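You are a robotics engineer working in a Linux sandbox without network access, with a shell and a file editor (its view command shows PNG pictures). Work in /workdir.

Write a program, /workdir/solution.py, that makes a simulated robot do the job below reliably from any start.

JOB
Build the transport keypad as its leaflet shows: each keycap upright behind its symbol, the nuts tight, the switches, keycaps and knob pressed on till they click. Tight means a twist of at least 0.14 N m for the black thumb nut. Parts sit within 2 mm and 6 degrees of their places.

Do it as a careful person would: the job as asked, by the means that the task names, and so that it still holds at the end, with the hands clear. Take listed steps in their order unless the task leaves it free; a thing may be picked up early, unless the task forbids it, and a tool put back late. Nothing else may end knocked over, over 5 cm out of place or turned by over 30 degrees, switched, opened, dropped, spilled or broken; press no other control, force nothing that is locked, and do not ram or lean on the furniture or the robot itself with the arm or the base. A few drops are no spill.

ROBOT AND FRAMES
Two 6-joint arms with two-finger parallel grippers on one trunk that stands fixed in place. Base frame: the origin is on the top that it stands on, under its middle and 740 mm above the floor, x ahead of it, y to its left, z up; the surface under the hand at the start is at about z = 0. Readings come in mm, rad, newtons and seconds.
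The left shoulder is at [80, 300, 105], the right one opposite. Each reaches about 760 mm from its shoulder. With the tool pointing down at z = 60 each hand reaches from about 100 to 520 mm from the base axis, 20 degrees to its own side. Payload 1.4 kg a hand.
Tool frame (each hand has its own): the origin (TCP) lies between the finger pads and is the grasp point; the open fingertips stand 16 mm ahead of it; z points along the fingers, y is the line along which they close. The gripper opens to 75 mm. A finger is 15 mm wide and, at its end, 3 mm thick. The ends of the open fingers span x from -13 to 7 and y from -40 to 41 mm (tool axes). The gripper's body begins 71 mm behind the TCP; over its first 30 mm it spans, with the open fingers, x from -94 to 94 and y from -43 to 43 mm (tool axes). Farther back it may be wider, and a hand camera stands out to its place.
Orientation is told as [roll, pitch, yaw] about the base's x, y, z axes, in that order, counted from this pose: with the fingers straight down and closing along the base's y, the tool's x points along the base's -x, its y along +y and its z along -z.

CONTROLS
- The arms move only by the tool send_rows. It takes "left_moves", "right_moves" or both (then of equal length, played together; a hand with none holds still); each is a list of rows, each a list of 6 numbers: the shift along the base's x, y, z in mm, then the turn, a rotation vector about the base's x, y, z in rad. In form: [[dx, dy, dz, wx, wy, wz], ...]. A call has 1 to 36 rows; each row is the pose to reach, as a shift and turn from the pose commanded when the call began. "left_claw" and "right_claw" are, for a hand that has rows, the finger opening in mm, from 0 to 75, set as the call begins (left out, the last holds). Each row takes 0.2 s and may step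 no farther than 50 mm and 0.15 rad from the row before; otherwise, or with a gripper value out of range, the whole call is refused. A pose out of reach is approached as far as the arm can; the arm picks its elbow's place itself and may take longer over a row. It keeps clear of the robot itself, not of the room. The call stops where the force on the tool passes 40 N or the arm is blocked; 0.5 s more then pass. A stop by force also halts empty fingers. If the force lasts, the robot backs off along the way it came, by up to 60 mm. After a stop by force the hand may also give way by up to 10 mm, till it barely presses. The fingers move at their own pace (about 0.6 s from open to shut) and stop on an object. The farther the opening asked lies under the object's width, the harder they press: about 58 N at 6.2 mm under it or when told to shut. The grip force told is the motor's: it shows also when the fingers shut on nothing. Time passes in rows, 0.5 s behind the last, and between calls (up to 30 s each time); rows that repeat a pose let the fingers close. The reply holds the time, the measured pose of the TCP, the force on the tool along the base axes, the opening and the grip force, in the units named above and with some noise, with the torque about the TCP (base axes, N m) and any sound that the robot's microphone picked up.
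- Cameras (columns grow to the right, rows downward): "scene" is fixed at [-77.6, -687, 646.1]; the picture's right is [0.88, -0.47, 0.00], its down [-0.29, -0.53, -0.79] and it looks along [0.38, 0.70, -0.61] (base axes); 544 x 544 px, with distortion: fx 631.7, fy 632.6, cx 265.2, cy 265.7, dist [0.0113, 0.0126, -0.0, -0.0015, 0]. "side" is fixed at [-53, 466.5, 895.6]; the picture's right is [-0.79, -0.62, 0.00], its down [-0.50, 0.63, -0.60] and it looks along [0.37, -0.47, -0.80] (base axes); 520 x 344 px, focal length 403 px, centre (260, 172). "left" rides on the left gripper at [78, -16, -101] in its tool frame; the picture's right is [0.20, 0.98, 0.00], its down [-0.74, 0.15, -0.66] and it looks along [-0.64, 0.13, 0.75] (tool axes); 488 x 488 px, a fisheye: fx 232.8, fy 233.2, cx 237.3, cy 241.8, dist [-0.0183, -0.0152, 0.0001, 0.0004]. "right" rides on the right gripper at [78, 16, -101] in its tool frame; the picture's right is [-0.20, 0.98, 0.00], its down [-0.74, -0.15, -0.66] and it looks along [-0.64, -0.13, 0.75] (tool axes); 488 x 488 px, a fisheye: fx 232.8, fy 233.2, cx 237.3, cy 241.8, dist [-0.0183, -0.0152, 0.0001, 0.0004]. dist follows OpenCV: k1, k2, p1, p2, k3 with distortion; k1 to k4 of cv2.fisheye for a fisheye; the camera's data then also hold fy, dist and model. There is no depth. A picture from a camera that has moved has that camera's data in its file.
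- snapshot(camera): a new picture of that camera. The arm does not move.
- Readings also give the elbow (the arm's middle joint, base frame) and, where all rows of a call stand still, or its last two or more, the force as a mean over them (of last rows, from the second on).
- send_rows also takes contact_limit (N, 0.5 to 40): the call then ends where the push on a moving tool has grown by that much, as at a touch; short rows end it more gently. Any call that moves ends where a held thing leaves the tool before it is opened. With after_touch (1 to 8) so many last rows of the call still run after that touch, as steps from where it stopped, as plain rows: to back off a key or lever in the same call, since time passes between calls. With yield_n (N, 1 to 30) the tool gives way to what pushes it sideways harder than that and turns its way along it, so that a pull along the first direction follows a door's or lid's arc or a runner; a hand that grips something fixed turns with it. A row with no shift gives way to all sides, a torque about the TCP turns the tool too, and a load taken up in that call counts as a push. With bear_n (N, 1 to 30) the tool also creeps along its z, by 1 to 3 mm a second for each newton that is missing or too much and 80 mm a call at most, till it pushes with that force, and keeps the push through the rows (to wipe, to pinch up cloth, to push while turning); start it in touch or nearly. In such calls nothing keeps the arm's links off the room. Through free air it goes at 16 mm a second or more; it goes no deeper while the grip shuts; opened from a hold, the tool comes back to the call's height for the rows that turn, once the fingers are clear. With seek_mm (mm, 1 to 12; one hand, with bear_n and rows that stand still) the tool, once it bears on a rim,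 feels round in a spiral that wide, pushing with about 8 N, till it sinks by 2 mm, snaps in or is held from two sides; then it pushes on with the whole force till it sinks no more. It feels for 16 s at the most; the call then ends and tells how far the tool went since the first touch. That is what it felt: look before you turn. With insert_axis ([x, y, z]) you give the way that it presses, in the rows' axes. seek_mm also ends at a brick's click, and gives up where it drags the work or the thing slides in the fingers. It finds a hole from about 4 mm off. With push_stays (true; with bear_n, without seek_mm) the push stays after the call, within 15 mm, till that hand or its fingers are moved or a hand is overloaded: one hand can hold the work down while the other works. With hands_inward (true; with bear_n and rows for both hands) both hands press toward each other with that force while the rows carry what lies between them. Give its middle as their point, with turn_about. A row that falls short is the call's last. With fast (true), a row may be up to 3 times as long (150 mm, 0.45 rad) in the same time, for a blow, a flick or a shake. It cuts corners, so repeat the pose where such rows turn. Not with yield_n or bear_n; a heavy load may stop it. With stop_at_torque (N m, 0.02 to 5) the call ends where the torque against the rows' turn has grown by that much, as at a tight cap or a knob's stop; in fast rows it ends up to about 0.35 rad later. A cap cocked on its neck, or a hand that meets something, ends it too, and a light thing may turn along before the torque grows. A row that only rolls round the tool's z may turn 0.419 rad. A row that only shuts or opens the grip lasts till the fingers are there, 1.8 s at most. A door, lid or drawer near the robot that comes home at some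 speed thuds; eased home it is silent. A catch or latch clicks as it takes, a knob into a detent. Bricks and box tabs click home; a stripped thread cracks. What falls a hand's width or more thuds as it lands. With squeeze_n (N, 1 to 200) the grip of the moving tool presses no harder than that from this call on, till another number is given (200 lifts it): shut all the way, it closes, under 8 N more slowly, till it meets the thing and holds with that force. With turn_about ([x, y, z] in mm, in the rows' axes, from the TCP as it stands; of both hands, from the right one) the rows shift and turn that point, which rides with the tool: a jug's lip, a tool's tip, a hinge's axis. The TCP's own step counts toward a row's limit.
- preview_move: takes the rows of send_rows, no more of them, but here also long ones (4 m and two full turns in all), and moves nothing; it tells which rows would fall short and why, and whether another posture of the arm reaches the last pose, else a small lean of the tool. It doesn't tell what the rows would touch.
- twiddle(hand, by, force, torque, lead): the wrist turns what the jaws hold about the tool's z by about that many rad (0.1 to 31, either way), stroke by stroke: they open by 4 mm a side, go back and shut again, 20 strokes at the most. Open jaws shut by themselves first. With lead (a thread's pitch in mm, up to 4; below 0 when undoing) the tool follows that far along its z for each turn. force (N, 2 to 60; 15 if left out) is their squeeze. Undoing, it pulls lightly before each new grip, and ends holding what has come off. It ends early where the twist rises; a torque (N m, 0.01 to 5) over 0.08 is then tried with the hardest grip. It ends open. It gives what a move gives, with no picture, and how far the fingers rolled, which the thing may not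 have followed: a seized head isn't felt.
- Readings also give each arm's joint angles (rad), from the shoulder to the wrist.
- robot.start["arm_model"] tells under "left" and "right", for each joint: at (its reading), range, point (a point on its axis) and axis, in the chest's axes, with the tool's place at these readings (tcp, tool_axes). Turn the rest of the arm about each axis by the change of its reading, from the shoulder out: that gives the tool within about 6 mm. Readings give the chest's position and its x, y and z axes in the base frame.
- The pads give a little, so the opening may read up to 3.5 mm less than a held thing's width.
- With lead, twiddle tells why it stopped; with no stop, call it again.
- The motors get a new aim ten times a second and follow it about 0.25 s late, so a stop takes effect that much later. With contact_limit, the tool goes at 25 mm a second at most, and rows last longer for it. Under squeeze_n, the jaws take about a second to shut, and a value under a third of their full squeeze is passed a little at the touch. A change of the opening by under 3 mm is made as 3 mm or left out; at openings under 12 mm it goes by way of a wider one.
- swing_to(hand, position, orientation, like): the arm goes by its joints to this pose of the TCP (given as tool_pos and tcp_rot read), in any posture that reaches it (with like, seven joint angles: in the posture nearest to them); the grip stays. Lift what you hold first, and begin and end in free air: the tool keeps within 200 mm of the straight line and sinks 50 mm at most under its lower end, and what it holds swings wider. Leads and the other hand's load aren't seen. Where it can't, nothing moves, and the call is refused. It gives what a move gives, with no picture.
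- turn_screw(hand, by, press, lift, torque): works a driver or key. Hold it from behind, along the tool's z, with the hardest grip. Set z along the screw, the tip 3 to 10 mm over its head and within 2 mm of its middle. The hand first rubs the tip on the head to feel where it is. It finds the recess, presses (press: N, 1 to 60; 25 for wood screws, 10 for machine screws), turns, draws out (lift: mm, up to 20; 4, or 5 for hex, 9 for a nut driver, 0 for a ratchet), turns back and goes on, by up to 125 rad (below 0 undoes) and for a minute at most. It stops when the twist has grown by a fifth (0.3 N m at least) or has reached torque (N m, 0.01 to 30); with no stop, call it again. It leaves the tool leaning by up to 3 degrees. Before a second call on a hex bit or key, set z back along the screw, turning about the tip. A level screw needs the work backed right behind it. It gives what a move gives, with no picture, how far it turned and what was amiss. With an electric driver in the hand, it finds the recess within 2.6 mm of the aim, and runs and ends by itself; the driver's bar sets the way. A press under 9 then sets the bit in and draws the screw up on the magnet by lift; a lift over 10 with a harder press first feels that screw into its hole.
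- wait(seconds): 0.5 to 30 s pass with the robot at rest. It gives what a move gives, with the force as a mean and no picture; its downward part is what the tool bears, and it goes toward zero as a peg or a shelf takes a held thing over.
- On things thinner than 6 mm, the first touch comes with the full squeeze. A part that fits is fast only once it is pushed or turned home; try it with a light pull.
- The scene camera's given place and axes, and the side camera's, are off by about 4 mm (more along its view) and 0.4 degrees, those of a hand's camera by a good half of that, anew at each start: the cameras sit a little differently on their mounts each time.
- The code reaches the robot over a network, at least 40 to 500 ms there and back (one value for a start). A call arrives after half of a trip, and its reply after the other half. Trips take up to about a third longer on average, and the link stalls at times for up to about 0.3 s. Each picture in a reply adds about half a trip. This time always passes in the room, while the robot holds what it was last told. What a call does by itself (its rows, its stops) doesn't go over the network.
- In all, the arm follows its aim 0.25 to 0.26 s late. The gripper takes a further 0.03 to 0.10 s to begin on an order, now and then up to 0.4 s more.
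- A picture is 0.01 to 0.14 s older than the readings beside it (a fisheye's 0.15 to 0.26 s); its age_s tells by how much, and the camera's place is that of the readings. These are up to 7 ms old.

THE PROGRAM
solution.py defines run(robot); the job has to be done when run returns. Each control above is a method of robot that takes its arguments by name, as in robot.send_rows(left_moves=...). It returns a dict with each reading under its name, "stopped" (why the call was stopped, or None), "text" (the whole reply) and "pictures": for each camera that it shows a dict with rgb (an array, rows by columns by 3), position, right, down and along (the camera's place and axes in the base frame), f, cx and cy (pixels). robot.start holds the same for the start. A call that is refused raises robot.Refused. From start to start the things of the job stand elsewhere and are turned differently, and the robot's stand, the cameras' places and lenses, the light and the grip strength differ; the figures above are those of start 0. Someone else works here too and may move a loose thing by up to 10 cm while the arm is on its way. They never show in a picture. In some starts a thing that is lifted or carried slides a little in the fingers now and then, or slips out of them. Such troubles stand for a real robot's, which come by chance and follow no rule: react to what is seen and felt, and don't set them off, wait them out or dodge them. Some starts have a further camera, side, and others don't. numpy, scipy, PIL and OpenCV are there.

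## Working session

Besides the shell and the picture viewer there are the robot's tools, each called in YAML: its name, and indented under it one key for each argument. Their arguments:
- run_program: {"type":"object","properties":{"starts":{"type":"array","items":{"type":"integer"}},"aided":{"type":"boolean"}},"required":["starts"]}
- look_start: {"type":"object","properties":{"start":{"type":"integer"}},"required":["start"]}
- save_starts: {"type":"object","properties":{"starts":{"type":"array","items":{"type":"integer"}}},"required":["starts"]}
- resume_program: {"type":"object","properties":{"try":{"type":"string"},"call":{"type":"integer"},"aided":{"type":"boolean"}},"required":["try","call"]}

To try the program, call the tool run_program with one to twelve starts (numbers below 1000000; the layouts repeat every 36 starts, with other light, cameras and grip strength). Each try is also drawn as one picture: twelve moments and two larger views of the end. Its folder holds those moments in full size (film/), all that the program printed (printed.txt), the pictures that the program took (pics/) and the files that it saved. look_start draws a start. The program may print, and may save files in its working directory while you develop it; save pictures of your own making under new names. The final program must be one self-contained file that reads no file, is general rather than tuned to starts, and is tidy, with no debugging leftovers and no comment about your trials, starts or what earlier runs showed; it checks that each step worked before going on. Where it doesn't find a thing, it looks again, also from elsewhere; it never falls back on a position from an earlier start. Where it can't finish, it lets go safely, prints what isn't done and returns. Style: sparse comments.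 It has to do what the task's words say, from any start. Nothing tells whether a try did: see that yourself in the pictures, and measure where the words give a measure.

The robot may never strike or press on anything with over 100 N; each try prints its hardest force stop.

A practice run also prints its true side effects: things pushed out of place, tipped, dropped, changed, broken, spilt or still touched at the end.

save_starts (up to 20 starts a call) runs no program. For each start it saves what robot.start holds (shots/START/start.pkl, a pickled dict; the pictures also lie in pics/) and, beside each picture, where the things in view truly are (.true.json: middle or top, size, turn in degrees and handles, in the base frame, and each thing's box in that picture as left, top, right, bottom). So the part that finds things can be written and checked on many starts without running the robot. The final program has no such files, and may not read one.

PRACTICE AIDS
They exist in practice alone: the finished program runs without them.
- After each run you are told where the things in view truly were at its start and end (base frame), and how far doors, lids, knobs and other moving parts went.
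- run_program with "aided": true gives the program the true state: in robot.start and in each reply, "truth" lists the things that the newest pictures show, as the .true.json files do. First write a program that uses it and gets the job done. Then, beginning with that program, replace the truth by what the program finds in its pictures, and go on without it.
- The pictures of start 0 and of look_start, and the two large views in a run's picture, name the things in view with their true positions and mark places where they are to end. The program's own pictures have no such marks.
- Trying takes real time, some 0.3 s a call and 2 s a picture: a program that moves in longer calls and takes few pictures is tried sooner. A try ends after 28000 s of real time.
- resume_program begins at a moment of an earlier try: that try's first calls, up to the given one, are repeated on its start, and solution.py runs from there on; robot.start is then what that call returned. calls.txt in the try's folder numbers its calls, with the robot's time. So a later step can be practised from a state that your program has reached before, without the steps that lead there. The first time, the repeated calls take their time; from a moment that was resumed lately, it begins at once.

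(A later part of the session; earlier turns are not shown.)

```bash
cd /workdir && cat src/e_map.py src/f_arm.py
```

```text
# ---------------------------------------------------------------- what is known

FLOOR = (.12, .12, .12, .002, .002, .002)
LYING = (10, 10, .1, .001, .001, .15)
NUDGED, SHOVED = (2, 2, 0, 0, 0, .05), (.4, .4, 0, 0, 0, .004)


class Belief:
    """One Kalman filter over the arms' errors and the poses of all things."""

    def __init__(self):
        self.P, self.members = np.zeros((0, 0)), []

    def join(self, member, size):
        n = len(self.P)
        self.P = np.pad(self.P, (0, size))
        self.members.append(member)
        return slice(n, n + size)

    def reset(self, slot, spread):
        self.P[slot], self.P[:, slot] = 0, 0
        self.loosen(slot, spread)

    def loosen(self, slot, spread):
        self.P[slot, slot] += covariance(spread)

    def update(self, H, info, pull):
        PH = self.P @ H.T
        K = PH @ np.linalg.inv(np.eye(len(H)) + info @ H @ PH)
        self.P -= K @ info @ PH.T
        self.P = (self.P + self.P.T) / 2
        change = K @ pull
        for member in self.members:
            member.shift(change[member.slot])


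def covariance(spread):
    spread = np.asarray(spread, float)
    return np.diag(spread ** 2) if spread.ndim == 1 else spread


class Form:
    """A shape that stands upright and looks the same in so many turns."""

    def __init__(self, shape, turns=1):
        corners = np.vstack([s.A for s in shape])
        self.shape, self.turns, self.size, self.bottom = shape, turns, np.ptp(corners, axis=0), corners[:, 2].min()


class Thing(Form):
    """A body whose pose T is kept relative to its parent: the table, a hand or another thing.

    play is the spread by which it may shift there unnoticed."""

    def __init__(self, belief, kind, shape):
        super().__init__(shape)
        self.belief, self.kind, self.large = belief, kind, self.size[0] > 100
        self.parent = self.T = self.last = self.play = None
        self.slot = belief.join(self, 6)

    def put(self, T, spread, parent=None, play=NUDGED):
        self.T, self.parent, self.play = T, parent, covariance(play)
        self.belief.reset(self.slot, spread)

    def lose(self):
        self.last, self.T, self.parent = self.pose[:3, 3], None, None

    def loosen(self, spread):
        self.belief.loosen(self.slot, spread)

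    def shift(self, change):
        if self.T is not None:
            self.T = self.T @ twist(change)

    @property
    def known(self):
        return self.T is not None and (not isinstance(self.parent, Thing) or self.parent.known)

    @property
    def pose(self):
        return self.parent.pose @ self.T if self.parent else self.T

    def jacobian(self):
        J = carry(self.T) @ self.parent.jacobian() if self.parent else np.zeros((6, len(self.belief.P)))
        J[:, self.slot] += np.eye(6)
        return J


class Hand:
    """Where a hand and its camera truly are, given the readings.

    The errors are: foot pose, joint offsets, backlash, sag, a local remainder and the camera's mount."""

    SPREAD = np.array([[2, 2, 3, .02, .02, .001], [.03] * 6, [.003] * 6, [.012] * 6,
                       [.3, .3, .3, .003, .003, .003], [2, 2, 3, .006, .006, .006]])

    def __init__(self, belief, name, start):
        self.belief, self.name, self.slot = belief, name, belief.join(self, 36)
        belief.reset(self.slot, self.SPREAD.ravel())
        self.errors, self.play = np.zeros((6, 6)), np.zeros(6)
        self.read = self.reading(start)
        self.q, self.width = inverse(name, self.read), start[name + '_width']
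        self.mount = se3((inv(self.read) @ Picture(start['pictures'][name]).T)[:3, :3], (78, 16 if name == 'right' else -16, -101))

    def reading(self, reply):
        return se3(Rotation.from_euler('xyz', reply[self.name + '_tcp_rot']).as_matrix() @ DOWN, reply[self.name + '_tool_pos'])

    def shift(self, change):
        self.errors += change.reshape(6, 6)

    def follow(self, read):
        """Take a new reading: the backlash follows the joints and the local remainder fades."""
        q = inverse(self.name, read)
        self.play = np.clip(self.play + (q - self.q) / 0.003, -1, 1)
        fresh = 1 - np.exp(-abs(q - self.q).max() / 0.15)
        keep, P = np.sqrt(1 - fresh), self.belief.P
        local = slice(self.slot.start + 24, self.slot.start + 30)
        self.errors[4] *= keep
        P[local] *= keep
        P[:, local] *= keep
        self.belief.loosen(self.slot, (self.SPREAD * np.array([[.01], [.01], [.01], [.01], [1], [0]])).ravel() * np.sqrt(fresh))
        self.read, self.q = read, q

    def chain(self, q):
        foot = at(*FEET[self.name]) @ twist(self.errors[0])
        frames = forward(foot, q)
        load = (frames[5][:3, 3] + frames[6][:3, 3]) / 2
        moment = np.array([np.cross(load - F[:3, 3], (0, 0, -1)) @ F[:3, a] / 300 for F, a in zip(frames, AXES)])
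        frames = forward(foot, q + self.errors[1] + self.errors[2] * self.play + self.errors[3] * moment)
        return foot, frames, moment, frames[6] @ twist(self.errors[4])

    @property
    def pose(self):
        return self.chain(self.q)[-1]

    @property
    def lens(self):
        return self.mount @ twist(self.errors[5])

    def jacobian(self):
        foot, frames, moment, T = self.chain(self.q)
        joints = np.stack([carry(inv(F) @ T)[:, 3 + a] for F, a in zip(frames, AXES)], 1)
        J = np.zeros((6, len(self.belief.P)))
        J[:, self.slot][:, :30] = np.hstack([carry(inv(foot) @ T), joints, joints * self.play, joints * moment, np.eye(6)])
        return J

    def camera_jacobian(self):
        J = carry(self.lens) @ self.jacobian()
        J[:, self.slot][:, 30:] += np.eye(6)
        return J

    def room(self, T):
        """How far the joints are from their limits at true tool poses, in rad."""
        foot = at(*FEET[self.name])
        q = inverse(self.name, foot @ inv(foot @ twist(self.errors[0])) @ T) - self.errors[1]
        return np.minimum(q - LOW, HIGH - q).min(-1)

    def as_read(self, goal):
        """The reading at which the hand is truly at goal."""
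        read = goal
        for _ in range(3):
            read = read @ inv(self.chain(inverse(self.name, read))[-1]) @ goal
        return read


# ---------------------------------------------------------------- moving an arm

def stance(hand, T):
    """A tool pose as swing, reach and height of the wrist, and the wrist's three angles."""
    C, q = apply(T, WRIST) - FEET[hand], inverse(hand, T)
    return np.array([q[0], np.hypot(C[0], C[1]), C[2], q[1] + q[2] + q[3] - np.pi, q[4], q[5]])


def from_stance(hand, s):
    R = rz(s[0]) @ ry(s[3]) @ rx(s[4]) @ rz(s[5]) @ DOWN
    return se3(R, FEET[hand] + rz(s[0]) @ (s[1], 0, s[2]) - R @ WRIST)


def drawn_in(hand, s):
    """The pose of a stance, drawn toward the arm's foot or else pitched outward as far as its reach requires."""
    s = s.copy()
    for _ in range(200):
        T = from_stance(hand, s)
        q = inverse(hand, T)
        if q[3] < HIGH[3] and q[2] > LOW[2]:
            break
        if s[1] > 200 and (s[3] < 0.45 or q[2] <= LOW[2]):
            s[1] -= 2
        else:
            s[3] -= 0.01
    return T


def sweep(hand, start, end, step=32.):
    """Poses that lead round the arm's foot from start to end."""
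    a, b = stance(hand, start), stance(hand, end)
    fine = [drawn_in(hand, a + (b - a) * t) for t in np.linspace(0, 1, 9)]
    moves = np.array([untwist(inv(A) @ B) for A, B in zip(fine, fine[1:])])
    n = int(8 * max(norm(moves[:, :3]).max() / step, norm(moves[:, 3:]).max() / 0.13) + 0.999)
    marks = np.r_[(np.arange(n) + 0.5) / n, 1] if n > 1 else [1]
    return [drawn_in(hand, a + (b - a) * t) for t in marks]


def through(hand, marks, step):
    legs = [sweep(hand, A, B, step) for A, B in zip(marks, marks[1:]) if abs(A - B).max() > 0.01]
    return sum(legs, []) or marks[-1:]


def spaced(start, path, pace):
    """The path with poses put in where a step is too long for one row."""
    poses = []
    for A, B in zip([start, *path], path):
        step = untwist(inv(A) @ B)
        n = int(max(norm(step[:3]) / 48, norm(step[3:]) / 0.145) / pace) + 1
        poses += [A @ twist(step * k / n) for k in range(1, n)] + [B]
    return poses


class Setback(Exception):
    """A step went wrong and may be tried again."""


class Stuck(Exception):
    """The job can't go on."""


class Arm(Hand):
    def __init__(self, robot, belief, name):
        super().__init__(belief, name, robot.start)
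        self.robot, self.aim, self.sunk, self.reply = robot, self.read, 0., robot.start
        self.held, self.grasp, self.clicked, self.cast = None, 0., False, np.zeros(3)

    def take(self, reply):
        self.reply, self.width = reply, reply[self.name + '_width']
        self.clicked |= 'snap' in (reply.get('heard') or '')
        self.follow(self.reading(reply))
        return reply

    def send(self, path, claw=None, **options):
        """Run poses given as readings. The robot counts from its own aim, which is tracked here."""
        if claw is not None:
            options[self.name + '_claw'] = float(claw)
        path = spaced(self.aim, path, 3 if options.get('fast') else 1)
        for k in range(0, len(path), 36):
            part = path[k:k + 36]
            rows = [np.r_[T[:3, 3] - self.aim[:3, 3], rotvec(T[:3, :3] @ self.aim[:3, :3].T)].tolist() for T in part]
            reply = self.take(self.robot.send_rows(**{self.name + '_moves': rows}, **options))
            self.aim, self.sunk = (self.read, 0.) if reply['stopped'] else (part[-1], self.sunk)
            short = 'out of reach' in reply['text'] and norm(untwist(inv(self.aim) @ self.read) * (1, 1, 1, 150, 150, 150)) > 15
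            if self.held and self.width < self.grasp - 5:
                lost, self.held = self.held, None
                lost.lose()
                raise Setback(f'the {lost.kind} slipped out')
            if reply['stopped'] or short:
                return False
        return True

    def hold(self, part, T):
        """The jaws centre and square a part; it can slide and swing only in their plane."""
        self.held, self.grasp = part, self.width
        A = carry(at(z=2 - TIP) @ T)
        spread = (1, .5, 1, .04, .04, .02) if part.large else (.4, .15, .35, .005, .01, .005)
        part.put(T, A @ covariance(spread) @ A.T, self, A @ covariance((.8, .03, 1.2, .01 * part.large, .05, 0)) @ A.T)

    def press(self, *goals, step=32., hold=1, **options):
        """Go through true poses; the last may lie beyond what the tool touches."""
        path = through(self.name, [self.aim, *map(self.as_read, goals)], step)
        return self.send(path + path[-1:] * hold, **options)

    def move(self, *goals, **options):
        if self.press(*goals, **options):
            self.trim()

    def trim(self):
        """In free air, learn how far the arm rests off its aim."""
        self.aim, self.sunk = self.aim @ twist(0.5 * untwist(inv(self.aim) @ self.read)), 0.

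    def steer(self, goal, gain=(0.9, 0.9, 0.9), **options):
        """A step to goal that makes up for where the arm rests. No gain in height keeps up a push."""
        lag, shift = rotvec(self.read[:3, :3] @ self.aim[:3, :3].T), (self.read - self.aim)[:3, 3] * gain
        self.aim, self.sunk = se3(turn(0.7 * lag) @ self.aim[:3, :3], self.aim[:3, 3] + shift), self.sunk + shift[2]
        return self.press(goal, **{'hold': 0, **options})

    def miss(self, goal, span=0.):
        """How far the tool is off goal: across, at up to span from it, and in height."""
        d = (self.pose - goal)[:3, 3]
        return norm(d[:2]) + span * abs(rotvec(self.pose[:3, :3] @ goal[:3, :3].T)[2]), d[2]

    def settle(self, goal, across=0.5, height=1., span=0., tries=6):
        for _ in range(tries):
            miss = self.miss(goal, span)
            if miss[0] < across and abs(miss[1]) < height or self.sunk > 14:
                break
            self.steer(goal)

    def lower(self, goal, start, across=0.5, span=0.):
        """Feel down from start over goal till something bears the tool; gives its height over goal."""
        self.settle(up(goal, start), across, 1.5, span)
        z = self.miss(goal)[1]
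        while self.miss(goal)[1] - z < 8 and z > -14 and not self.clicked:
            z -= 2.5 if z > start - 9 else 5
            self.steer(up(goal, z), (0.9, 0.9, 0))
        return self.miss(goal)[1]

    def push(self, forces):
        """Push down harder and harder till a click is heard, then stop."""
        start = self.read
        for force in forces:
            if self.clicked or self.reply['stopped'] or norm((self.read - start)[:3, 3]) > 5:
                break
            goal = loaded(self.name, self.read, force)
            self.send(sweep(self.name, self.aim, goal, 10) + [goal])
        self.ease()
        return self.clicked

    def ease(self, rise=0.):
        """Stop pressing on whatever the tool touches, which steering may have taken for a lag."""
        self.aim, self.sunk = up(self.aim, -max(self.sunk, 0)), 0.
        self.send(sweep(self.name, self.aim, up(self.read, rise), 15))

    def stay(self, rows=2, **options):
        return self.send([self.aim] * rows, **options)

    @property
    def torque(self):
        return self.reply[self.name + '_ft_torque'][2]

    def picture(self):
        return Picture(self.robot.snapshot(camera=self.name)['pictures'][self.name])
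```

```bash
cd /workdir && cat src/h_plan.py
```

```text
# ---------------------------------------------------------------- planning

HULL = np.array([(x, y, z) for x in (-94, 0, 100) for y in (-45, 45) for z in (-71, -115)] + [(0, 0, 0)], float)
CAMERA = [(x, y, z) for x, z in ((70, -88), (96, -84), (112, -102)) for y in np.linspace(-32, 32, 5)]
HOVER, RISE, RELAY, SPARE = 50, 22, 1.5, 14
TO_HEELS, TO_CAMERA = 32 * DEG, 42 * DEG  # how far a hand can lean over the table


def finger_points(width, margin=2.):
    """Points round the fingers, which widen to a heel at the back, and under the camera."""
    levels = ((13.5, -7.5, 3), (8, -11, 4), (0, -18, 5.5), (-6, -24, 6), (-12, -31, 7), (-19, -38, 9), (-27, -47, 13),
              (-34, -56, 16), (-42, -69, 19), (-49, -82, 22), (-56, -95, 25))
    points = [(x, y, TIP) for x in (-4, 0, 5) for y in (0, 3 + margin)]
    points += [(x, y, z) for z, back, thick in levels for x in np.linspace(back - margin, 7 + margin, 5 if z > -15 else 3)
               for y in np.linspace(0, thick + margin, 2 if z > -30 else 3)]
    return np.array([(x, side * (width / 2 + y), z) for x, y, z in points for side in (1, -1)] + CAMERA)


def footprint(thing, margin, step=12):
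    """Points all over a thing's underside."""
    x, y = (np.linspace(-half, half, int(2 * half / step) + 2) for half in thing.size[:2] / 2 + margin)
    return np.stack(np.broadcast_arrays(x, y[:, None], thing.bottom), -1).reshape(-1, 3)


def cross_grips(width, tips, turns=1):
    return [(down(z=tips + TIP, yaw=k * np.pi / 2), width, 0) for k in range(max(4 // turns, 1))]


def edge_grips(depths, pitches):
    return [(se3(ry(pitch * DEG), (x, 0, -depth)) @ down(z=TIP, yaw=yaw), 50, (x / 70) ** 2 + (pitch / 20) ** 2 + cost)
            for x in range(-90, 91, 15) for yaw in (0, np.pi) for pitch in pitches for depth, cost in depths]


def resting(shape, pitch):
    """The pose in which a pitched shape stands on the ground over the origin."""
    corners = np.vstack([s.A for s in shape]) @ ry(pitch).T
    low, high = corners.min(0), corners.max(0)
    return se3(ry(pitch), (-(low[0] + high[0]) / 2, 0, -low[2]))


class Lie(Form):
    """One way in which a part rests. ways are (tool pose, width there, cost); tipped to onward, it falls nearer to upright."""

    def __init__(self, shape, ways, turns=1, onward=None):
        super().__init__(shape, turns)
        poses, self.widths, self.costs = map(np.array, zip(*ways))
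        self.spins = at(yaw=np.arange(turns) * 2 * np.pi / turns)
        self.grips, self.onward = self.spins[:, None] @ poses, onward


def upright(shape, width, tips, turns):
    return Lie(shape, cross_grips(width, tips, turns), turns)


def fallen(shape, width, waist, degrees, turns=1):
    """A part pitched over by degrees; it is gripped at its waist, straight or leaning."""
    T = resting(shape, degrees * DEG)
    shape, middle = [s.moved(T) for s in shape], apply(T, (0, 0, waist))
    ways = [(se3(ry(lean), middle) @ down(z=TIP - min((middle[2] - 2 - 3.7 * np.sin(lean)) / np.cos(lean), 2.5), yaw=yaw), width, 0)
            for lean, yaw in ((0, 0), (0, np.pi), (TO_HEELS, 0), (TO_CAMERA, np.pi))]
    return Lie(shape, ways, turns, resting(shape, -TO_HEELS - TO_CAMERA))


def nut_lies():
    shape = nut_shape()
    return [upright(shape, 20.7, 5.5, 24), fallen(shape, 20.7, 8.3, 90), fallen(shape, 20.7, 8.3, 180, 24)]


def switch_lies():
    shape = switch_shape()
    return [upright(shape, 13.1, 7.3, 4), fallen(shape, 15, 6, 72), fallen(shape, 15, 6, 105)]


def cap_lies(name):
    shape = cap_shape(*CAPS[name])
    return [upright(shape, 16.9, 3, {'white': 4, 'red': 4, 'purple': 2}.get(name, 1)), fallen(shape, 17.5, 4, 98), fallen(shape, 17.5, 4, 180, 4)]


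def knob_lies():
    shape = knob_shape()
    return [upright(shape, 30.7, 6, 24), fallen(shape, 30.7, 8, 90), fallen(shape, 30.7, 8, 180, 24)]


class Part(Thing):
    """A thing that is handled; the first of its lies is the upright one.

    It belongs at seat on home, which it first meets entry higher; once it has sunk to within sunk of the seat,
    forces are tried on it till it clicks."""

    def __init__(self, belief, kind, lies, squeeze, home=None, seat=None, entry=0., sunk=0., forces=()):
        super().__init__(belief, kind, lies[0].shape)
        self.lies, self.squeeze, self.home, self.seat, self.entry, self.sunk, self.forces = lies, squeeze, home, seat, entry, sunk, forces
        self.origin, self.done = None, False
        self.rest(lies[0])

    def rest(self, lie):
        vars(self).update(vars(lie))

    @property
    def nominal(self):
        return self.home.nominal @ self.seat if self.home else np.eye(4)

    @property
    def hover(self):
        return HOVER - self.nominal[2, 3] - self.bottom


class Bench:
    """The work place: what lies where, what the hands reach and how a part can get to its seat."""

    def __init__(self, robot):
        belief = Belief()
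        self.arms = [Arm(robot, belief, name) for name in FEET]
        self.trays = [Thing(belief, 'rack', tray_shape((-70, 70))), Thing(belief, 'tray', tray_shape(()))]
        ribs = [(T, (36, 8)[k % 2], 0.5 * (k % 2)) for k, (T, _, _) in enumerate(cross_grips(0, BASE_TOP + 1))]
        spacers = [(down(x, 0, 0.5 + TIP, yaw), 34.5, 2 + (x / 50) ** 2) for x in (-52.5, 16.5) for yaw in (0, np.pi)]
        board = Lie(board_shape(), edge_grips(((4.6, 0), (3.2, 0.5)), (-24, -12, 0, 12, 24)) + spacers)
        self.base = base = Part(belief, 'base', [Lie(base_shape(), ribs)], 60)
        self.board = Part(belief, 'board', [board], 30, base, at(z=BOARD_TOP), STUD_TOP - BOSS_TOP, 2.5)
        self.plate = plate = Part(belief, 'plate', [Lie(plate_shape(), edge_grips(((4, 0),), (0,)))], 30,
                                  base, at(z=PLATE_TOP), STUD_TOP - PLATE_TOP + PLATE, 2.5)
        self.nuts = [Part(belief, 'nut', nut_lies(), 20, base, at(x, 0, PLATE_TOP), STUD_TOP - PLATE_TOP, 9) for x in STUDS]
        self.switches = [Part(belief, 'switch', switch_lies(), 40, plate, at(x, 0, -FLANGE), FLANGE, 2.3, (12, 17, 22)) for x in KEYS]
        self.caps = [Part(belief, name, cap_lies(name), 30, plate, at(x, 0, 8.2), 3, 3, (13, 18, 23, 26)) for x, name in zip(KEYS, CAPS)]
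        self.knob = Part(belief, 'knob', knob_lies(), 40, self.board, at(ENCODER, 0, 7.8), 10, 5, (13, 18, 23, 27))
        self.small = [*self.nuts, *self.switches, *self.caps, self.knob]
        self.parts = [self.board, plate, *self.small]
        self.things = [*self.trays, base, *self.parts]

    def gap(self, P, *without):
        """How far sets of points stay off the table and the things, up to 20; nothing may pass under a thing."""
        least = np.minimum(P[..., 2], 20)
        for thing in self.things:
            if not thing.known or thing in without:
                continue
            Q = apply(inv(thing.pose), P)
            near = (abs(Q[..., :2]) < thing.size[:2] / 2 + 20).all(-1)
            Q, apart = Q[near], least[near]
            for s in thing.shape:
                if np.ptp(s.A[:, 2]) > 0.1:
                    apart = np.minimum(apart, (Q @ s.N.T - s.d)[:, s.N[:, 2] > -0.5].max(-1))
            least[near] = apart
        return least.min(-1)

    def inset(self, x, y):
        """How far places lie inside the nearer tray's edge."""
        P = np.stack(np.broadcast_arrays(x, y, 0.), -1)
        return np.max([(t.size[:2] / 2 - abs(apply(inv(t.T), P)[..., :2])).min(-1) if t.T is not None else P[..., 2] - 99
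                       for t in self.trays], 0)

    def ground(self, x, y):
        return TRAY_TOP * (self.inset(x, y) > 0)

    def before_leaflet(self, P):
        """How far points lie before the leaflet, which leans back behind the trays, and how far beside it."""
        Q = P - np.mean([t.T[:3, 3] for t in self.trays], 0)
        return 172 + 0.3 * Q[..., 2] - Q[..., 0], abs(Q[..., 1]) - 260

    def leeway(self, P):
        """How far sets of points stay off the mast, the arms' feet, the sides and the leaflet."""
        x, y, (left, right) = P[..., 0], P[..., 1], (t.T[1, 3] for t in self.trays)
        feet = np.hypot(x - FEET['left'][0], abs(y) - FEET['left'][1]) - 50
        return np.min([np.hypot(x, y) - 45, feet, left + 280 - y, y - right + 300, np.maximum(*self.before_leaflet(P))], 0).min(-1)

    def clearance(self, arm, T):
        """How far the gripper's body and the wrist stay off the surroundings and the other arm."""
        wrist = apply(T, WRIST)
        motor = wrist + 100 * unit((wrist - FEET[arm.name]) * (1, 1, 0))
        P = np.concatenate([apply(T, HULL), motor[..., None, :]], -2)
        return np.minimum(self.leeway(P), (P[..., 1] * np.sign(FEET[arm.name][1])).min(-1) + 230)

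    def strain(self, arm, T, rise=0.):
        """The cost of working at tool poses; infinite where they are out of reach or too near the surroundings."""
        room, cost = np.minimum(arm.room(T), arm.room(up(T, rise))), np.full(T.shape[:-2], np.inf)
        room[-T[..., 2, 2] < np.cos(TO_CAMERA + 0.05)] = 0
        clear = self.clearance(arm, T[room > 0])
        cost[room > 0] = np.where(clear > 0, np.exp(-room[room > 0] / 0.1) + np.exp(-abs(clear) / 15), np.inf)
        return cost

    def picking(self, arm, part):
        """The cost of each grip on a part where it lies."""
        T = part.pose @ part.grips
        points = np.array([np.vstack([finger_points(w), finger_points(w + SPARE)]) for w in part.widths])
        earlier = [p for p in self.parts[:(part is not self.base) * (2 - part.large)] if not p.done]
        gap = self.gap(apply(T, points), part, *earlier)
        return self.strain(arm, T, RISE) + part.costs + np.where(gap > -0.3, np.exp(-abs(gap) / 0.7), np.inf)

    def placing(self, arm, part, poses, ways=slice(None)):
        """The cost of each grip on a part that stands loose at poses."""
        return self.strain(arm, poses[..., None, None, :, :] @ part.grips[:, ways], RISE)

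    def tipping(self, arm, part, poses, ways=slice(None)):
        """The cost of each grip on a fallen part that is tipped over at poses."""
        return self.strain(arm, poses[..., None, None, :, :] @ part.onward @ part.grips[:1, ways], RISE)

    def seating(self, arm, part, bases, ways=slice(None)):
        """The cost of each grip on a part at its seat. Keys leave room for fingers only across the base; nuts need a stroke."""
        grips = part.nominal @ part.grips[:, ways]
        usable = (abs(grips[..., 1, 1]) > 0.7) | (part.kind == 'nut')
        cost = np.full(bases.shape[:-2] + usable.shape, np.inf)
        cost[..., usable] = self.strain(arm, bases[..., None, :, :] @ grips[usable], part.hover)
        if part.kind == 'nut':
            cost = np.mean([np.roll(cost, k, -2) for k in range(-3, 4)], 0) + np.isinf(cost).mean(-2, keepdims=True) * 3 - 1
        return cost

    def transfer(self, part, putting, poses):
        """The least cost of taking a part straight to each of poses."""
        best = np.full(poses.shape[:-2], np.inf)
        for arm in self.arms:
            cost = self.picking(arm, part).min(0)
            ways = np.argsort(cost)[:min(np.isfinite(cost).sum(), 24)]
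            if len(ways):
                best = np.minimum(best, (putting(arm, part, poses, ways).min(-2) + cost[ways]).min(-1))
        return best

    def best_grip(self, part, putting, pose):
        """Cost, arm and grip for taking a part straight to pose, and the turn in which it gets there."""
        there = np.array([putting(arm, part, pose) for arm in self.arms])
        costs = np.array([self.picking(arm, part) for arm in self.arms]) + there.min(1, keepdims=True)
        side, spin, way = np.unravel_index(costs.argmin(), costs.shape)
        return costs.min(), self.arms[side], (spin, way), part.spins[there[side, :, way].argmin()] @ inv(part.spins[spin])

    def base_place(self):
        """Where on the table the base serves best, all parts considered, or None."""
        poses = at(*np.meshgrid(np.arange(130, 400, 15), np.arange(-240, 241, 15), np.arange(0, 360, 10) * DEG, indexing='ij')[:2], 0,
                   np.arange(0, 360, 10) * DEG).reshape(-1, 4, 4)
        points = footprint(self.base, 10, 30)
        points = points[abs(points[:, :2] / points[-1, :2]).max(1) > 0.99]
        poses = poses[norm(apply(poses, points)[..., :2]).min(-1) > 60]
        poses = poses[self.gap(apply(poses, points), self.base) > 0]
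        total = self.transfer(self.base, self.placing, poses)
        for part in self.parts:
            poses, total = poses[np.isfinite(total)], total[np.isfinite(total)]
            cost = self.transfer(part, self.seating, poses) if part.T is not None else np.inf
            if not part.large or part.T is None:
                cost = np.minimum(cost, RELAY + np.min([self.seating(arm, part, poses).min((-1, -2)) for arm in self.arms], 0))
            total = total + cost * (3 if part.large else 1)
        return poses[total.argmin()] if np.isfinite(total).any() else None

    def free_poses(self, part, turns):
        x, y = (a.ravel() for a in np.meshgrid(np.arange(120., 480, 20), np.arange(-500., 501, 20)))
        places = at(x, y, self.ground(x, y))[abs(self.inset(x, y)) > 20]
        places = places[self.gap(apply(up(places, 1), footprint(part, 24)), part) > 0.5]
        return (places[:, None] @ at(yaw=np.arange(0, 2 * np.pi / turns - 0.01, np.pi / 6))).reshape(-1, 4, 4)

    def stopover(self, part):
        """A free place to which a hand can take a small part and from which a hand can seat it, or None."""
        poses = self.free_poses(part, part.turns)
        onward = [(self.placing(arm, part, poses).min(-2) + self.seating(arm, part, self.base.pose).min(0)).min(-1) for arm in self.arms]
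        cost = self.transfer(part, self.placing, poses) + np.min(onward, 0) + norm(poses[:, :2, 3] - part.pose[:2, 3]) / 1000
        return poses[cost.argmin()] if np.isfinite(cost).any() else None

    def turning_place(self, part):
        """A free place over which a hand can lean both ways, and to which it can bring a fallen part, or None."""
        poses = self.free_poses(part, 1)
        leaning = poses[:, None, None] @ np.array([np.eye(4), part.onward])[:, None] @ part.grips[0, 2:]
        cost = np.min([self.strain(arm, leaning, RISE).sum(1).min(-1) for arm in self.arms], 0)
        poses, leaning, cost = (a[np.isfinite(cost)] for a in (poses, leaning, cost))
        cost += np.minimum(self.transfer(part, self.tipping, poses), RELAY + self.transfer(part, self.placing, poses))
        cost += norm(poses[:, :2, 3] - part.pose[:2, 3]) / 300
        for k in np.argsort(cost)[:np.isfinite(cost).sum()]:
            if self.gap(apply(up(leaning[k], 3), finger_points(part.widths[0] + SPARE)), part).min() > 2.5:
                return poses[k]

    def vantage(self, arm, point, roll):
        """A tool pose from which the hand's camera has a near view of a point, and its cost."""
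        swing = np.arctan2(*(point - FEET[arm.name])[1::-1])
        options = [(pitch, turned, far) for pitch in (0, 0.2, 0.4, 0.6) for turned in np.arange(-1.5, 1.6, 0.3) for far in (75, 100, 130, 170)]
        T = np.array([se3(rz(swing) @ ry(-pitch) @ rz(turned) @ DOWN, point) @ at(-25, 0, -far) for pitch, turned, far in options])
        pitch, turned, far = np.transpose(options)
        cost = self.strain(arm, T) + pitch + 0.5 * (turned - roll) ** 2 + far / 50
        cost[self.gap(apply(T, finger_points(75))) < 15] = np.inf
        return cost.min(), T[cost.argmin()]

    def route(self, arm, goal):
        """Readings that lead up, back from the leaflet, across and down to goal, as low and direct as keeps clear of everything."""
        points, ends = finger_points(arm.width + SPARE), (arm.pose, goal)
        if arm.held:
            points = np.vstack([points, apply(arm.held.T, footprint(arm.held, 2))])
        readings, options, bulky = (arm.aim, arm.as_read(goal)), [], arm.held and arm.held.large
        backs = [at(x=min(self.before_leaflet(apply(T, points))[0].min() - 10, 0) * bool(bulky)) for T in ends]
        for height, radius in itertools.product((30, 42, 54, 70, 85)[0 if self.base.known else 3:], (500, 380, 330, 280, 230)):
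            above = [up(read, max(height - apply(T, points)[:, 2].min(), 0)) for read, T in zip(readings, ends)]
            outer = [stance(arm.name, back @ read) for back, read in zip(backs, above)]
            inner = [np.where(np.arange(6) == 1, np.minimum(s, radius), s) for s in outer]
            marks = [drawn_in(arm.name, s) for s in (outer[0], *inner, outer[1])]
            T = np.array([arm.chain(inverse(arm.name, read))[-1] for read in through(arm.name, marks, 12)])
            P = apply(T, points)
            margin = min(self.gap(P, arm.held).min() - (18 if bulky else 11), self.clearance(arm, T).min() + 3,
                         self.leeway(P).min() if bulky else np.inf)
            first, last = (drawn_in(arm.name, stance(arm.name, read)) for read in above)
            options.append((margin, [readings[0], first, *marks, last, readings[1]]))
            if margin > 0:
                break
        note('route', margin, max(o[0] for o in options), height, radius)
        return through(arm.name, max(options, key=lambda o: o[0])[1], 20 if bulky else 32)
```

```bash
cd /workdir && cat src/i_job.py
```

```text
# ---------------------------------------------------------------- the job

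TWIST = 0.14 + 0.05 + 0.04  # tight, the wrist's own friction and a margin, in N m


class Job(Bench):
    def __init__(self, robot):
        super().__init__(robot)
        self.working = None

    def park(self, arm):
        self.travel(arm, from_stance(arm.name, np.array([0, 260, 190, 0, 0, 0])))

    def travel(self, arm, goal, **options):
        if self.working not in (None, arm):
            self.park(self.working)
        self.working = arm
        path = self.route(arm, goal)
        if not arm.send(path + path[-1:] * 2, **options):
            raise Setback('the way was blocked')
        arm.trim()

    def visit(self, point, roll=0., arms=None):
        """A near view of a point."""
        (cost, goal), arm = min(((self.vantage(arm, np.asarray(point, float), roll), arm) for arm in arms or self.arms),
                                key=lambda o: o[0][0] - 0.5 * (o[1] is self.working))
        if np.isinf(cost):
            raise Setback('no view of the place')
        self.travel(arm, goal, claw=75)
        return View(arm, self.things)

    def look(self, arm, *wanted):
        """Measure the wanted things along with the nearest large one."""
        view = View(arm, self.things)
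        others = [t for t in (*self.trays, self.base) if t.T is not None and t not in wanted]
        others.sort(key=lambda t: norm((t.pose - arm.pose)[:2, 3]))
        if not any(t.large and t is not arm.held for t in wanted):
            view.see(others[0])
        return view, [view.see(t) for t in wanted]

    def scan(self, view, parts):
        """Check what is known in a view, and look for those of parts that are missing."""
        for thing in self.things:
            if thing.known and thing.large and view.covers(thing) and not view.see(thing) and thing in self.trays:
                was, thing.T = thing.T, None
                view.find_large(thing, TRAY_TOP, LYING, 0.7)
                if thing.T is None:
                    thing.put(was, np.array(LYING) / 3)
        for part in parts:
            if part.T is None and part.large:
                view.find_large(part, *LARGE[part.kind])
            elif part.T is not None and not part.parent and view.covers(part):
                view.confirm(part)
        if any(part.T is None and not part.large for part in parts):
            view.find_small(self.small, parts, self.ground)

    def survey(self):
        for arm, tray in zip(self.arms, self.trays):
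            View(arm, self.things, Picture(arm.reply['pictures'][arm.name])).fit_fingers()
            side = np.sign(FEET[arm.name][1])
            for swing in (max(side * arm.q[0], 0.15), -0.3, -0.95):
                arm.move(from_stance(arm.name, np.array([side * swing, 260, 210, 0, 0, 0])), hold=2)
                view = View(arm, self.things)
                arm.cast = colour_cast(view.pic)
                if tray.T is None:
                    view.find_large(tray, TRAY_TOP, LYING, 0.7)
                self.scan(view, [self.base] * (tray.T is not None))
            arm.move(from_stance(arm.name, np.array([0, 260, 190, 0, 0, 0])))
        if any(tray.T is None for tray in self.trays):
            raise Stuck('the trays are not to be seen')
        kits = [self.board, self.plate, *self.switches], [*self.nuts, *self.caps, self.knob]
        for arm, tray, kit in list(zip(self.arms, self.trays, kits))[::-1]:
            for x, y, roll in ((60, 55, 0), (60, -55, -0.6), (-70, -50, -0.9), (-70, 50, 0.9)):
                self.scan(self.visit(apply(tray.T, (x, y, TRAY_TOP)), roll, [arm]), kit)
        for part in (self.board, self.base):
            for x, roll in ((-40, 0.5), (40, -0.5)):
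                if part.T is not None:
                    self.scan(self.visit(apply(part.T, (x, 0, 10)), roll), [part, self.plate])

    def find(self, part):
        """Search round where a part was last, then all over the work place."""
        points = [apply(t.T, (x, y, TRAY_TOP)) for t in self.trays for x in (-80, 70) for y in (-75, 75)]
        middle = np.mean(points, 0)
        points += [middle + (x, y, 0) for x in (-130, 0, 110) for y in (-70, 70)]
        near = part.last if part.last is not None else self.trays[part not in self.switches and not part.large].T[:3, 3]
        points.sort(key=lambda p: norm(p - near))
        points = [near + (x, y, 0) for x, y in ((0, 0), (70, 0), (-60, 0), (0, 90), (0, -90))] + points
        for k, point in enumerate(points):
            with contextlib.suppress(Setback):
                self.scan(self.visit((*point[:2], 12), 0.6 * (k % 3 - 1)), [p for p in (self.base, *self.parts) if not p.done])
            if part.T is not None:
                return
        raise Stuck(f'the {part.kind} is not to be found')

    def pick(self, arm, part, grip):
        width, planned = part.widths[grip[1]], part.pose
        self.travel(arm, up(planned @ part.grips[grip], RISE), claw=width + SPARE)
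        view, _ = self.look(arm)
        if not view.confirm(part):
            raise Setback(f'the {part.kind} is not where it was')
        change = untwist(inv(planned) @ part.pose)
        if norm(change[:3]) > 8 or norm(change[3:]) > 0.15:
            raise Setback(f'the {part.kind} lies otherwise than thought')
        arm.move(up(part.pose @ part.grips[grip], 8), step=10, hold=2)
        self.look(arm, part)
        goal = part.pose @ part.grips[grip]
        arm.settle(goal, 1.2 if part.large else 0.8, 0.7 if part.large else 0.5, tries=8)
        across, high = arm.miss(goal)
        if across > 3 or high > 2.5:
            raise Setback('something is in the way of the fingers')
        arm.stay(6, claw=0, squeeze_n=part.squeeze)
        note('grip', part.kind, arm.width - width, untwist(inv(goal) @ arm.pose))
        if not -3.5 < arm.width - width < 0.9:
            arm.stay(3, claw=width + SPARE)
            part.lose()
            raise Setback(f'the {part.kind} is not held right')
        part.origin = part.pose
        arm.hold(part, inv(part.grips[grip] @ twist(untwist(inv(goal) @ arm.pose) * (1, 0, 1, 0, 1, 0))))
        if part.large:
            arm.move(up(goal, RISE), step=10)
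            arm.settle(up(goal, RISE), 5, 2.5)

    def release(self, arm, T, spread, parent=None, play=NUDGED):
        """Let go of the held part, now at T on parent, and back off to see it."""
        part = arm.held
        arm.ease()
        arm.held, arm.clicked = None, False
        part.put(T, spread, parent, play)
        arm.stay(4, claw=min(arm.width + SPARE, 75))
        arm.move(up(arm.pose, RISE), step=15, hold=2)

    def set_down(self, arm, place):
        part, arm.clicked = arm.held, False
        self.travel(arm, up(place, 20) @ inv(part.T))
        self.look(arm, part)
        if abs(arm.lower(place @ inv(part.T), 5, 2)) > 6 and place is not part.origin:
            raise Setback('the place is not free')
        self.release(arm, place, np.array(LARGE[part.kind][1] if part.large else LYING) / 3)
        if not self.look(arm, part)[1][0]:
            part.lose()
            raise Setback(f'the {part.kind} did not stay')

    def put_back(self):
        for arm in self.arms:
            if arm.held:
                self.set_down(arm, arm.held.origin)

    def move_to(self, part, place):
        cost, arm, grip, spin = self.best_grip(part, self.placing, place) if place is not None else [np.inf] * 4
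        if np.isinf(cost):
            raise Setback(f'no way to move the {part.kind}')
        self.pick(arm, part, grip)
        self.set_down(arm, place @ spin)

    def tip_over(self, part):
        """Bring a fallen part one side nearer to upright: take it leaning one way and let go leaning the other."""
        place = self.turning_place(part)
        cost, arm, grip, spin = self.best_grip(part, self.tipping, place) if place is not None else [np.inf] * 4
        if np.isinf(cost):
            return self.move_to(part, place)
        self.pick(arm, part, grip)
        place, arm.clicked = place @ part.onward @ spin, False
        self.travel(arm, up(place, 20) @ inv(part.T))
        self.look(arm)
        arm.lower(place @ inv(part.T), 5, 2)
        self.release(arm, place, LYING)
        part.lose()
        self.find(part)

    def set_base(self, base):
        """Put the base where both hands reach it."""
        for part in (self.board, self.plate):
            if part.T is None:
                with contextlib.suppress(Stuck):
                    self.find(part)
        self.move_to(base, self.base_place())

    def fetch(self, part):
        """Take a part in a grip that suits its seat, righted and by way of a stopover if need be; gives the hand and the turn."""
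        for _ in range(7):
            if part.onward is not None:
                self.tip_over(part)
                continue
            cost, arm, grip, spin = self.best_grip(part, self.seating, self.base.pose)
            if np.isfinite(cost):
                self.pick(arm, part, grip)
                return arm, spin
            if part is self.board:
                self.set_base(self.base)
            else:
                self.move_to(part, None if part.large else self.stopover(part))
        raise Setback(f'no hand can bring the {part.kind}')

    def check_base(self, arm, *wanted):
        """Measure the base and things on or over it."""
        self.base.loosen(SHOVED)
        view, seen = self.look(arm, *dict.fromkeys([self.base, *wanted]))
        if not seen[0]:
            self.base.lose()
            raise Setback('the base is not where it was')
        return seen[-1]

    def aim_up(self, arm, part, seat):
        """Bring the held part over its seat, measuring both; gives the tool's pose with the part seated."""
        over = lambda aside: part.home.pose @ at(0, aside, part.hover) @ seat @ inv(part.T)
        asides = [y for y in (32, -32) if part.large and np.isfinite(self.strain(arm, over(y)[None]))][:1]
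        for aside in (*asides, 0, 0, 0):
            self.travel(arm, over(aside))
            part.loosen(part.play / 20)
            self.check_base(arm, part.home, part)
            if arm.miss(over(0))[0] < 4:
                break
        return part.home.pose @ seat @ inv(part.T)

    def insert(self, arm, part, seat):
        """Feel for the seat, each time where it is likeliest after the misses so far."""
        steps = np.linspace(-2.4, 2.4, 17)
        shifts = np.stack(np.meshgrid(steps, steps), -1).reshape(-1, 2)
        odds, pushes, arm.clicked = (1 + ((shifts / (0.9, 0.6)) ** 2).sum(1)) ** -1.5, 0, False
        for attempt in range(9):
            if attempt % 3 == 0:
                goal = self.aim_up(arm, part, seat)
            axes = rz(yaw_of(goal))[:2, :2]
            height = arm.lower(at(*axes @ shifts[odds.argmax()]) @ goal, part.entry + 2.5, 0.8 if part.large else 0.5, 115 * part.large)
            tried = (arm.pose - goal)[:2, 3] @ axes
            note('lowered', part.kind, height, tried, shifts[odds.argmax()], arm.clicked)
            if (arm.clicked or height < part.sunk) and (not part.forces or arm.push(part.forces)):
                note('in', part.kind, attempt, untwist(inv(goal) @ arm.pose))
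                return arm.miss(goal)[1]
            odds *= 1 - 0.8 * np.exp(-(norm(shifts - tried) / 0.8) ** 4)
            arm.ease(6)
            pushes += height < part.sunk
            if pushes > 2:
                break
        raise Setback(f'the {part.kind} does not go on')

    def fit_on(self, part):
        arm, spin = self.fetch(part)
        seat = part.seat @ spin
        height = self.insert(arm, part, seat)
        if part.kind == 'nut':
            self.release(arm, up(seat, height), (.2, .2, 1.5, .005, .005, .001), part.home, (0, 0, 1, 0, 0, 0))
        else:
            spread = (.4, .4, .2, .002, .002, .003) if part.large else (.2, .2, 1, .005, .005, .02)
            self.release(arm, seat, spread, part.home, np.array(spread) / 3)
        if part is self.plate:
            part.shape = plate_shape((55, 52, 35))
        seen = self.check_base(arm, part.home, part)
        note('seated', part.kind, seen, untwist(inv(seat) @ part.T))
        if not seen and not part.forces:
            part.lose()
            raise Setback(f'the {part.kind} is not on its seat')

    def screw(self, nut):
        """Run a nut down its stud stroke by stroke, till it lies on the plate and takes the twist."""
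        arm = min(self.arms, key=lambda a: self.seating(a, nut, self.base.pose).min() - 0.3 * (a is self.working))
        tool = lambda yaw, z=0.: down(*apply(nut.pose, (0, 0, nut.grips[0, 0, 2, 3] + z)), yaw)
        yaws = np.arctan2(*(nut.pose[:3, 3] - FEET[arm.name])[1::-1]) + np.arange(-16, 17) * 0.135
        runs = ndimage.label(np.isfinite(self.strain(arm, tool(yaws), RISE)))[0]
        if not runs.any():
            raise Stuck('the nut is out of reach')
        yaws = yaws[runs == np.bincount(runs)[1:].argmax() + 1][::-1]
        self.travel(arm, tool(yaws[0], RISE), claw=nut.widths[0] + SPARE)
        width, slipping = nut.widths[0], 0
        for _ in range(int(26 * np.pi / (np.ptp(yaws) + 0.1)) + 5):
            self.check_base(arm, self.plate, nut)
            height = nut.T[2, 3] - PLATE_TOP
            arm.settle(tool(yaws[0]), 1, 1.2)
            arm.stay(3, claw=0, squeeze_n=200)
            held, reached, tight = abs(arm.width - width) < 2, 0, False
            if held:
                arm.steer(tool(yaws[0], -2))
                reached, tight = self.stroke(arm, tool(yaws, -2), 2 if height < 2.2 else len(yaws))
                note('stroke', tight, reached, len(yaws), 'h', height, arm.miss(tool(0))[1], 'T', arm.torque, untwist(self.base.pose))
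                arm.ease()
            arm.stay(3, claw=width + SPARE)
            self.base.loosen(NUDGED)
            nut.loosen((0, 0, .5, 0, 0, 0))
            if not held:
                raise Setback('the nut is not held right')
            slipping += (height < 1.8) * (yaws[0] - yaws[reached])
            if tight and height < 3 or slipping > 25:
                arm.move(up(arm.pose, RISE), step=15, hold=2)
                self.check_base(arm, self.plate, nut)
                note('tight', nut.T[2, 3] - PLATE_TOP)
                return
            arm.send([arm.as_read(tool(yaw)) for yaw in (*yaws[reached::-2], yaws[0], yaws[0])], fast=True)
        raise Stuck('the nut does not get tight')

    def stroke(self, arm, poses, rows):
        """Turn a nut through poses, so many rows at a time; gives how far it got and whether it is tight."""
        width, path = arm.width, [arm.as_read(T) for T in poses]
        for first in range(1, len(path), rows):
            done = arm.send(path[first:first + rows])
            torque, reached = arm.torque, min(first + rows, len(path)) - 1
            if torque > TWIST - 0.03 and arm.stay() and torque + arm.torque > 2 * TWIST:
                return reached, True
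            if not done or arm.width < width - 2:
                return reached, False
        return len(path) - 1, False

    def persist(self, step, part):
        """Try a step again and again, finding anew what has gone."""
        for _ in range(8):
            try:
                self.put_back()
                for thing in (self.base, part):
                    if thing.T is None:
                        self.find(thing)
                return step(part)
            except Setback as trouble:
                print(f'{trouble}; trying again')
                with contextlib.suppress(Setback):
                    self.working.ease(15)
        raise Stuck(f'the {part.kind} could not be fitted')

    def mount(self, part):
        if part.parent is not part.home:
            self.fit_on(part)
        if part.kind == 'nut':
            self.screw(part)
        part.done = True

    def effort(self, part):
        return self.best_grip(part, self.seating, self.base.pose)[0] if part.T is not None and part.onward is None else np.inf

    def inspect(self):
        """The parts that can't be seen at their seats."""
        doubtful = [*self.nuts, *self.caps, self.knob]
        for x, roll in ((-70, 0.6), (70, -0.6), (-90, -0.6), (90, 0.6), (0, 0)):
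            if doubtful:
                with contextlib.suppress(Setback):
                    view = self.visit(apply(self.base.T, (x, 0, STUD_TOP)), roll)
                    view.see(self.base)
                    view.see(self.plate)
                    doubtful = [p for p in doubtful if not (view.covers(p) and view.see(p) and view.unlike(p, p.pose) < 0.5)]
                    note('doubtful', [p.kind for p in doubtful])
        return doubtful

    def assemble(self):
        for group in ([self.board], [self.plate], self.nuts, self.switches, self.caps, [self.knob]):
            while any(not part.done for part in group):
                self.persist(self.mount, min((part for part in group if not part.done), key=self.effort))

    def build(self):
        self.survey()
        self.persist(self.set_base, self.base)
        self.assemble()
        for part in self.inspect():
            part.lose()
            part.done = False
        self.assemble()

    def leave(self):
        """Let go of what is held, low over where it came from, and take the hands away."""
        with contextlib.suppress(Setback):
            self.put_back()
        for arm in self.arms:
            with contextlib.suppress(Setback):
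                if arm.held:
                    self.release(arm, arm.held.pose, LYING)
                if arm is self.working:
                    self.park(arm)


def run(robot):
    job = Job(robot)
    try:
        job.build()
    except (Stuck, Setback, robot.Refused) as trouble:
        print(f'Stopped: {trouble}. Not done:', ', '.join(part.kind for part in job.parts if not part.done))
    else:
        print('The keypad is built.')
    job.leave()
```

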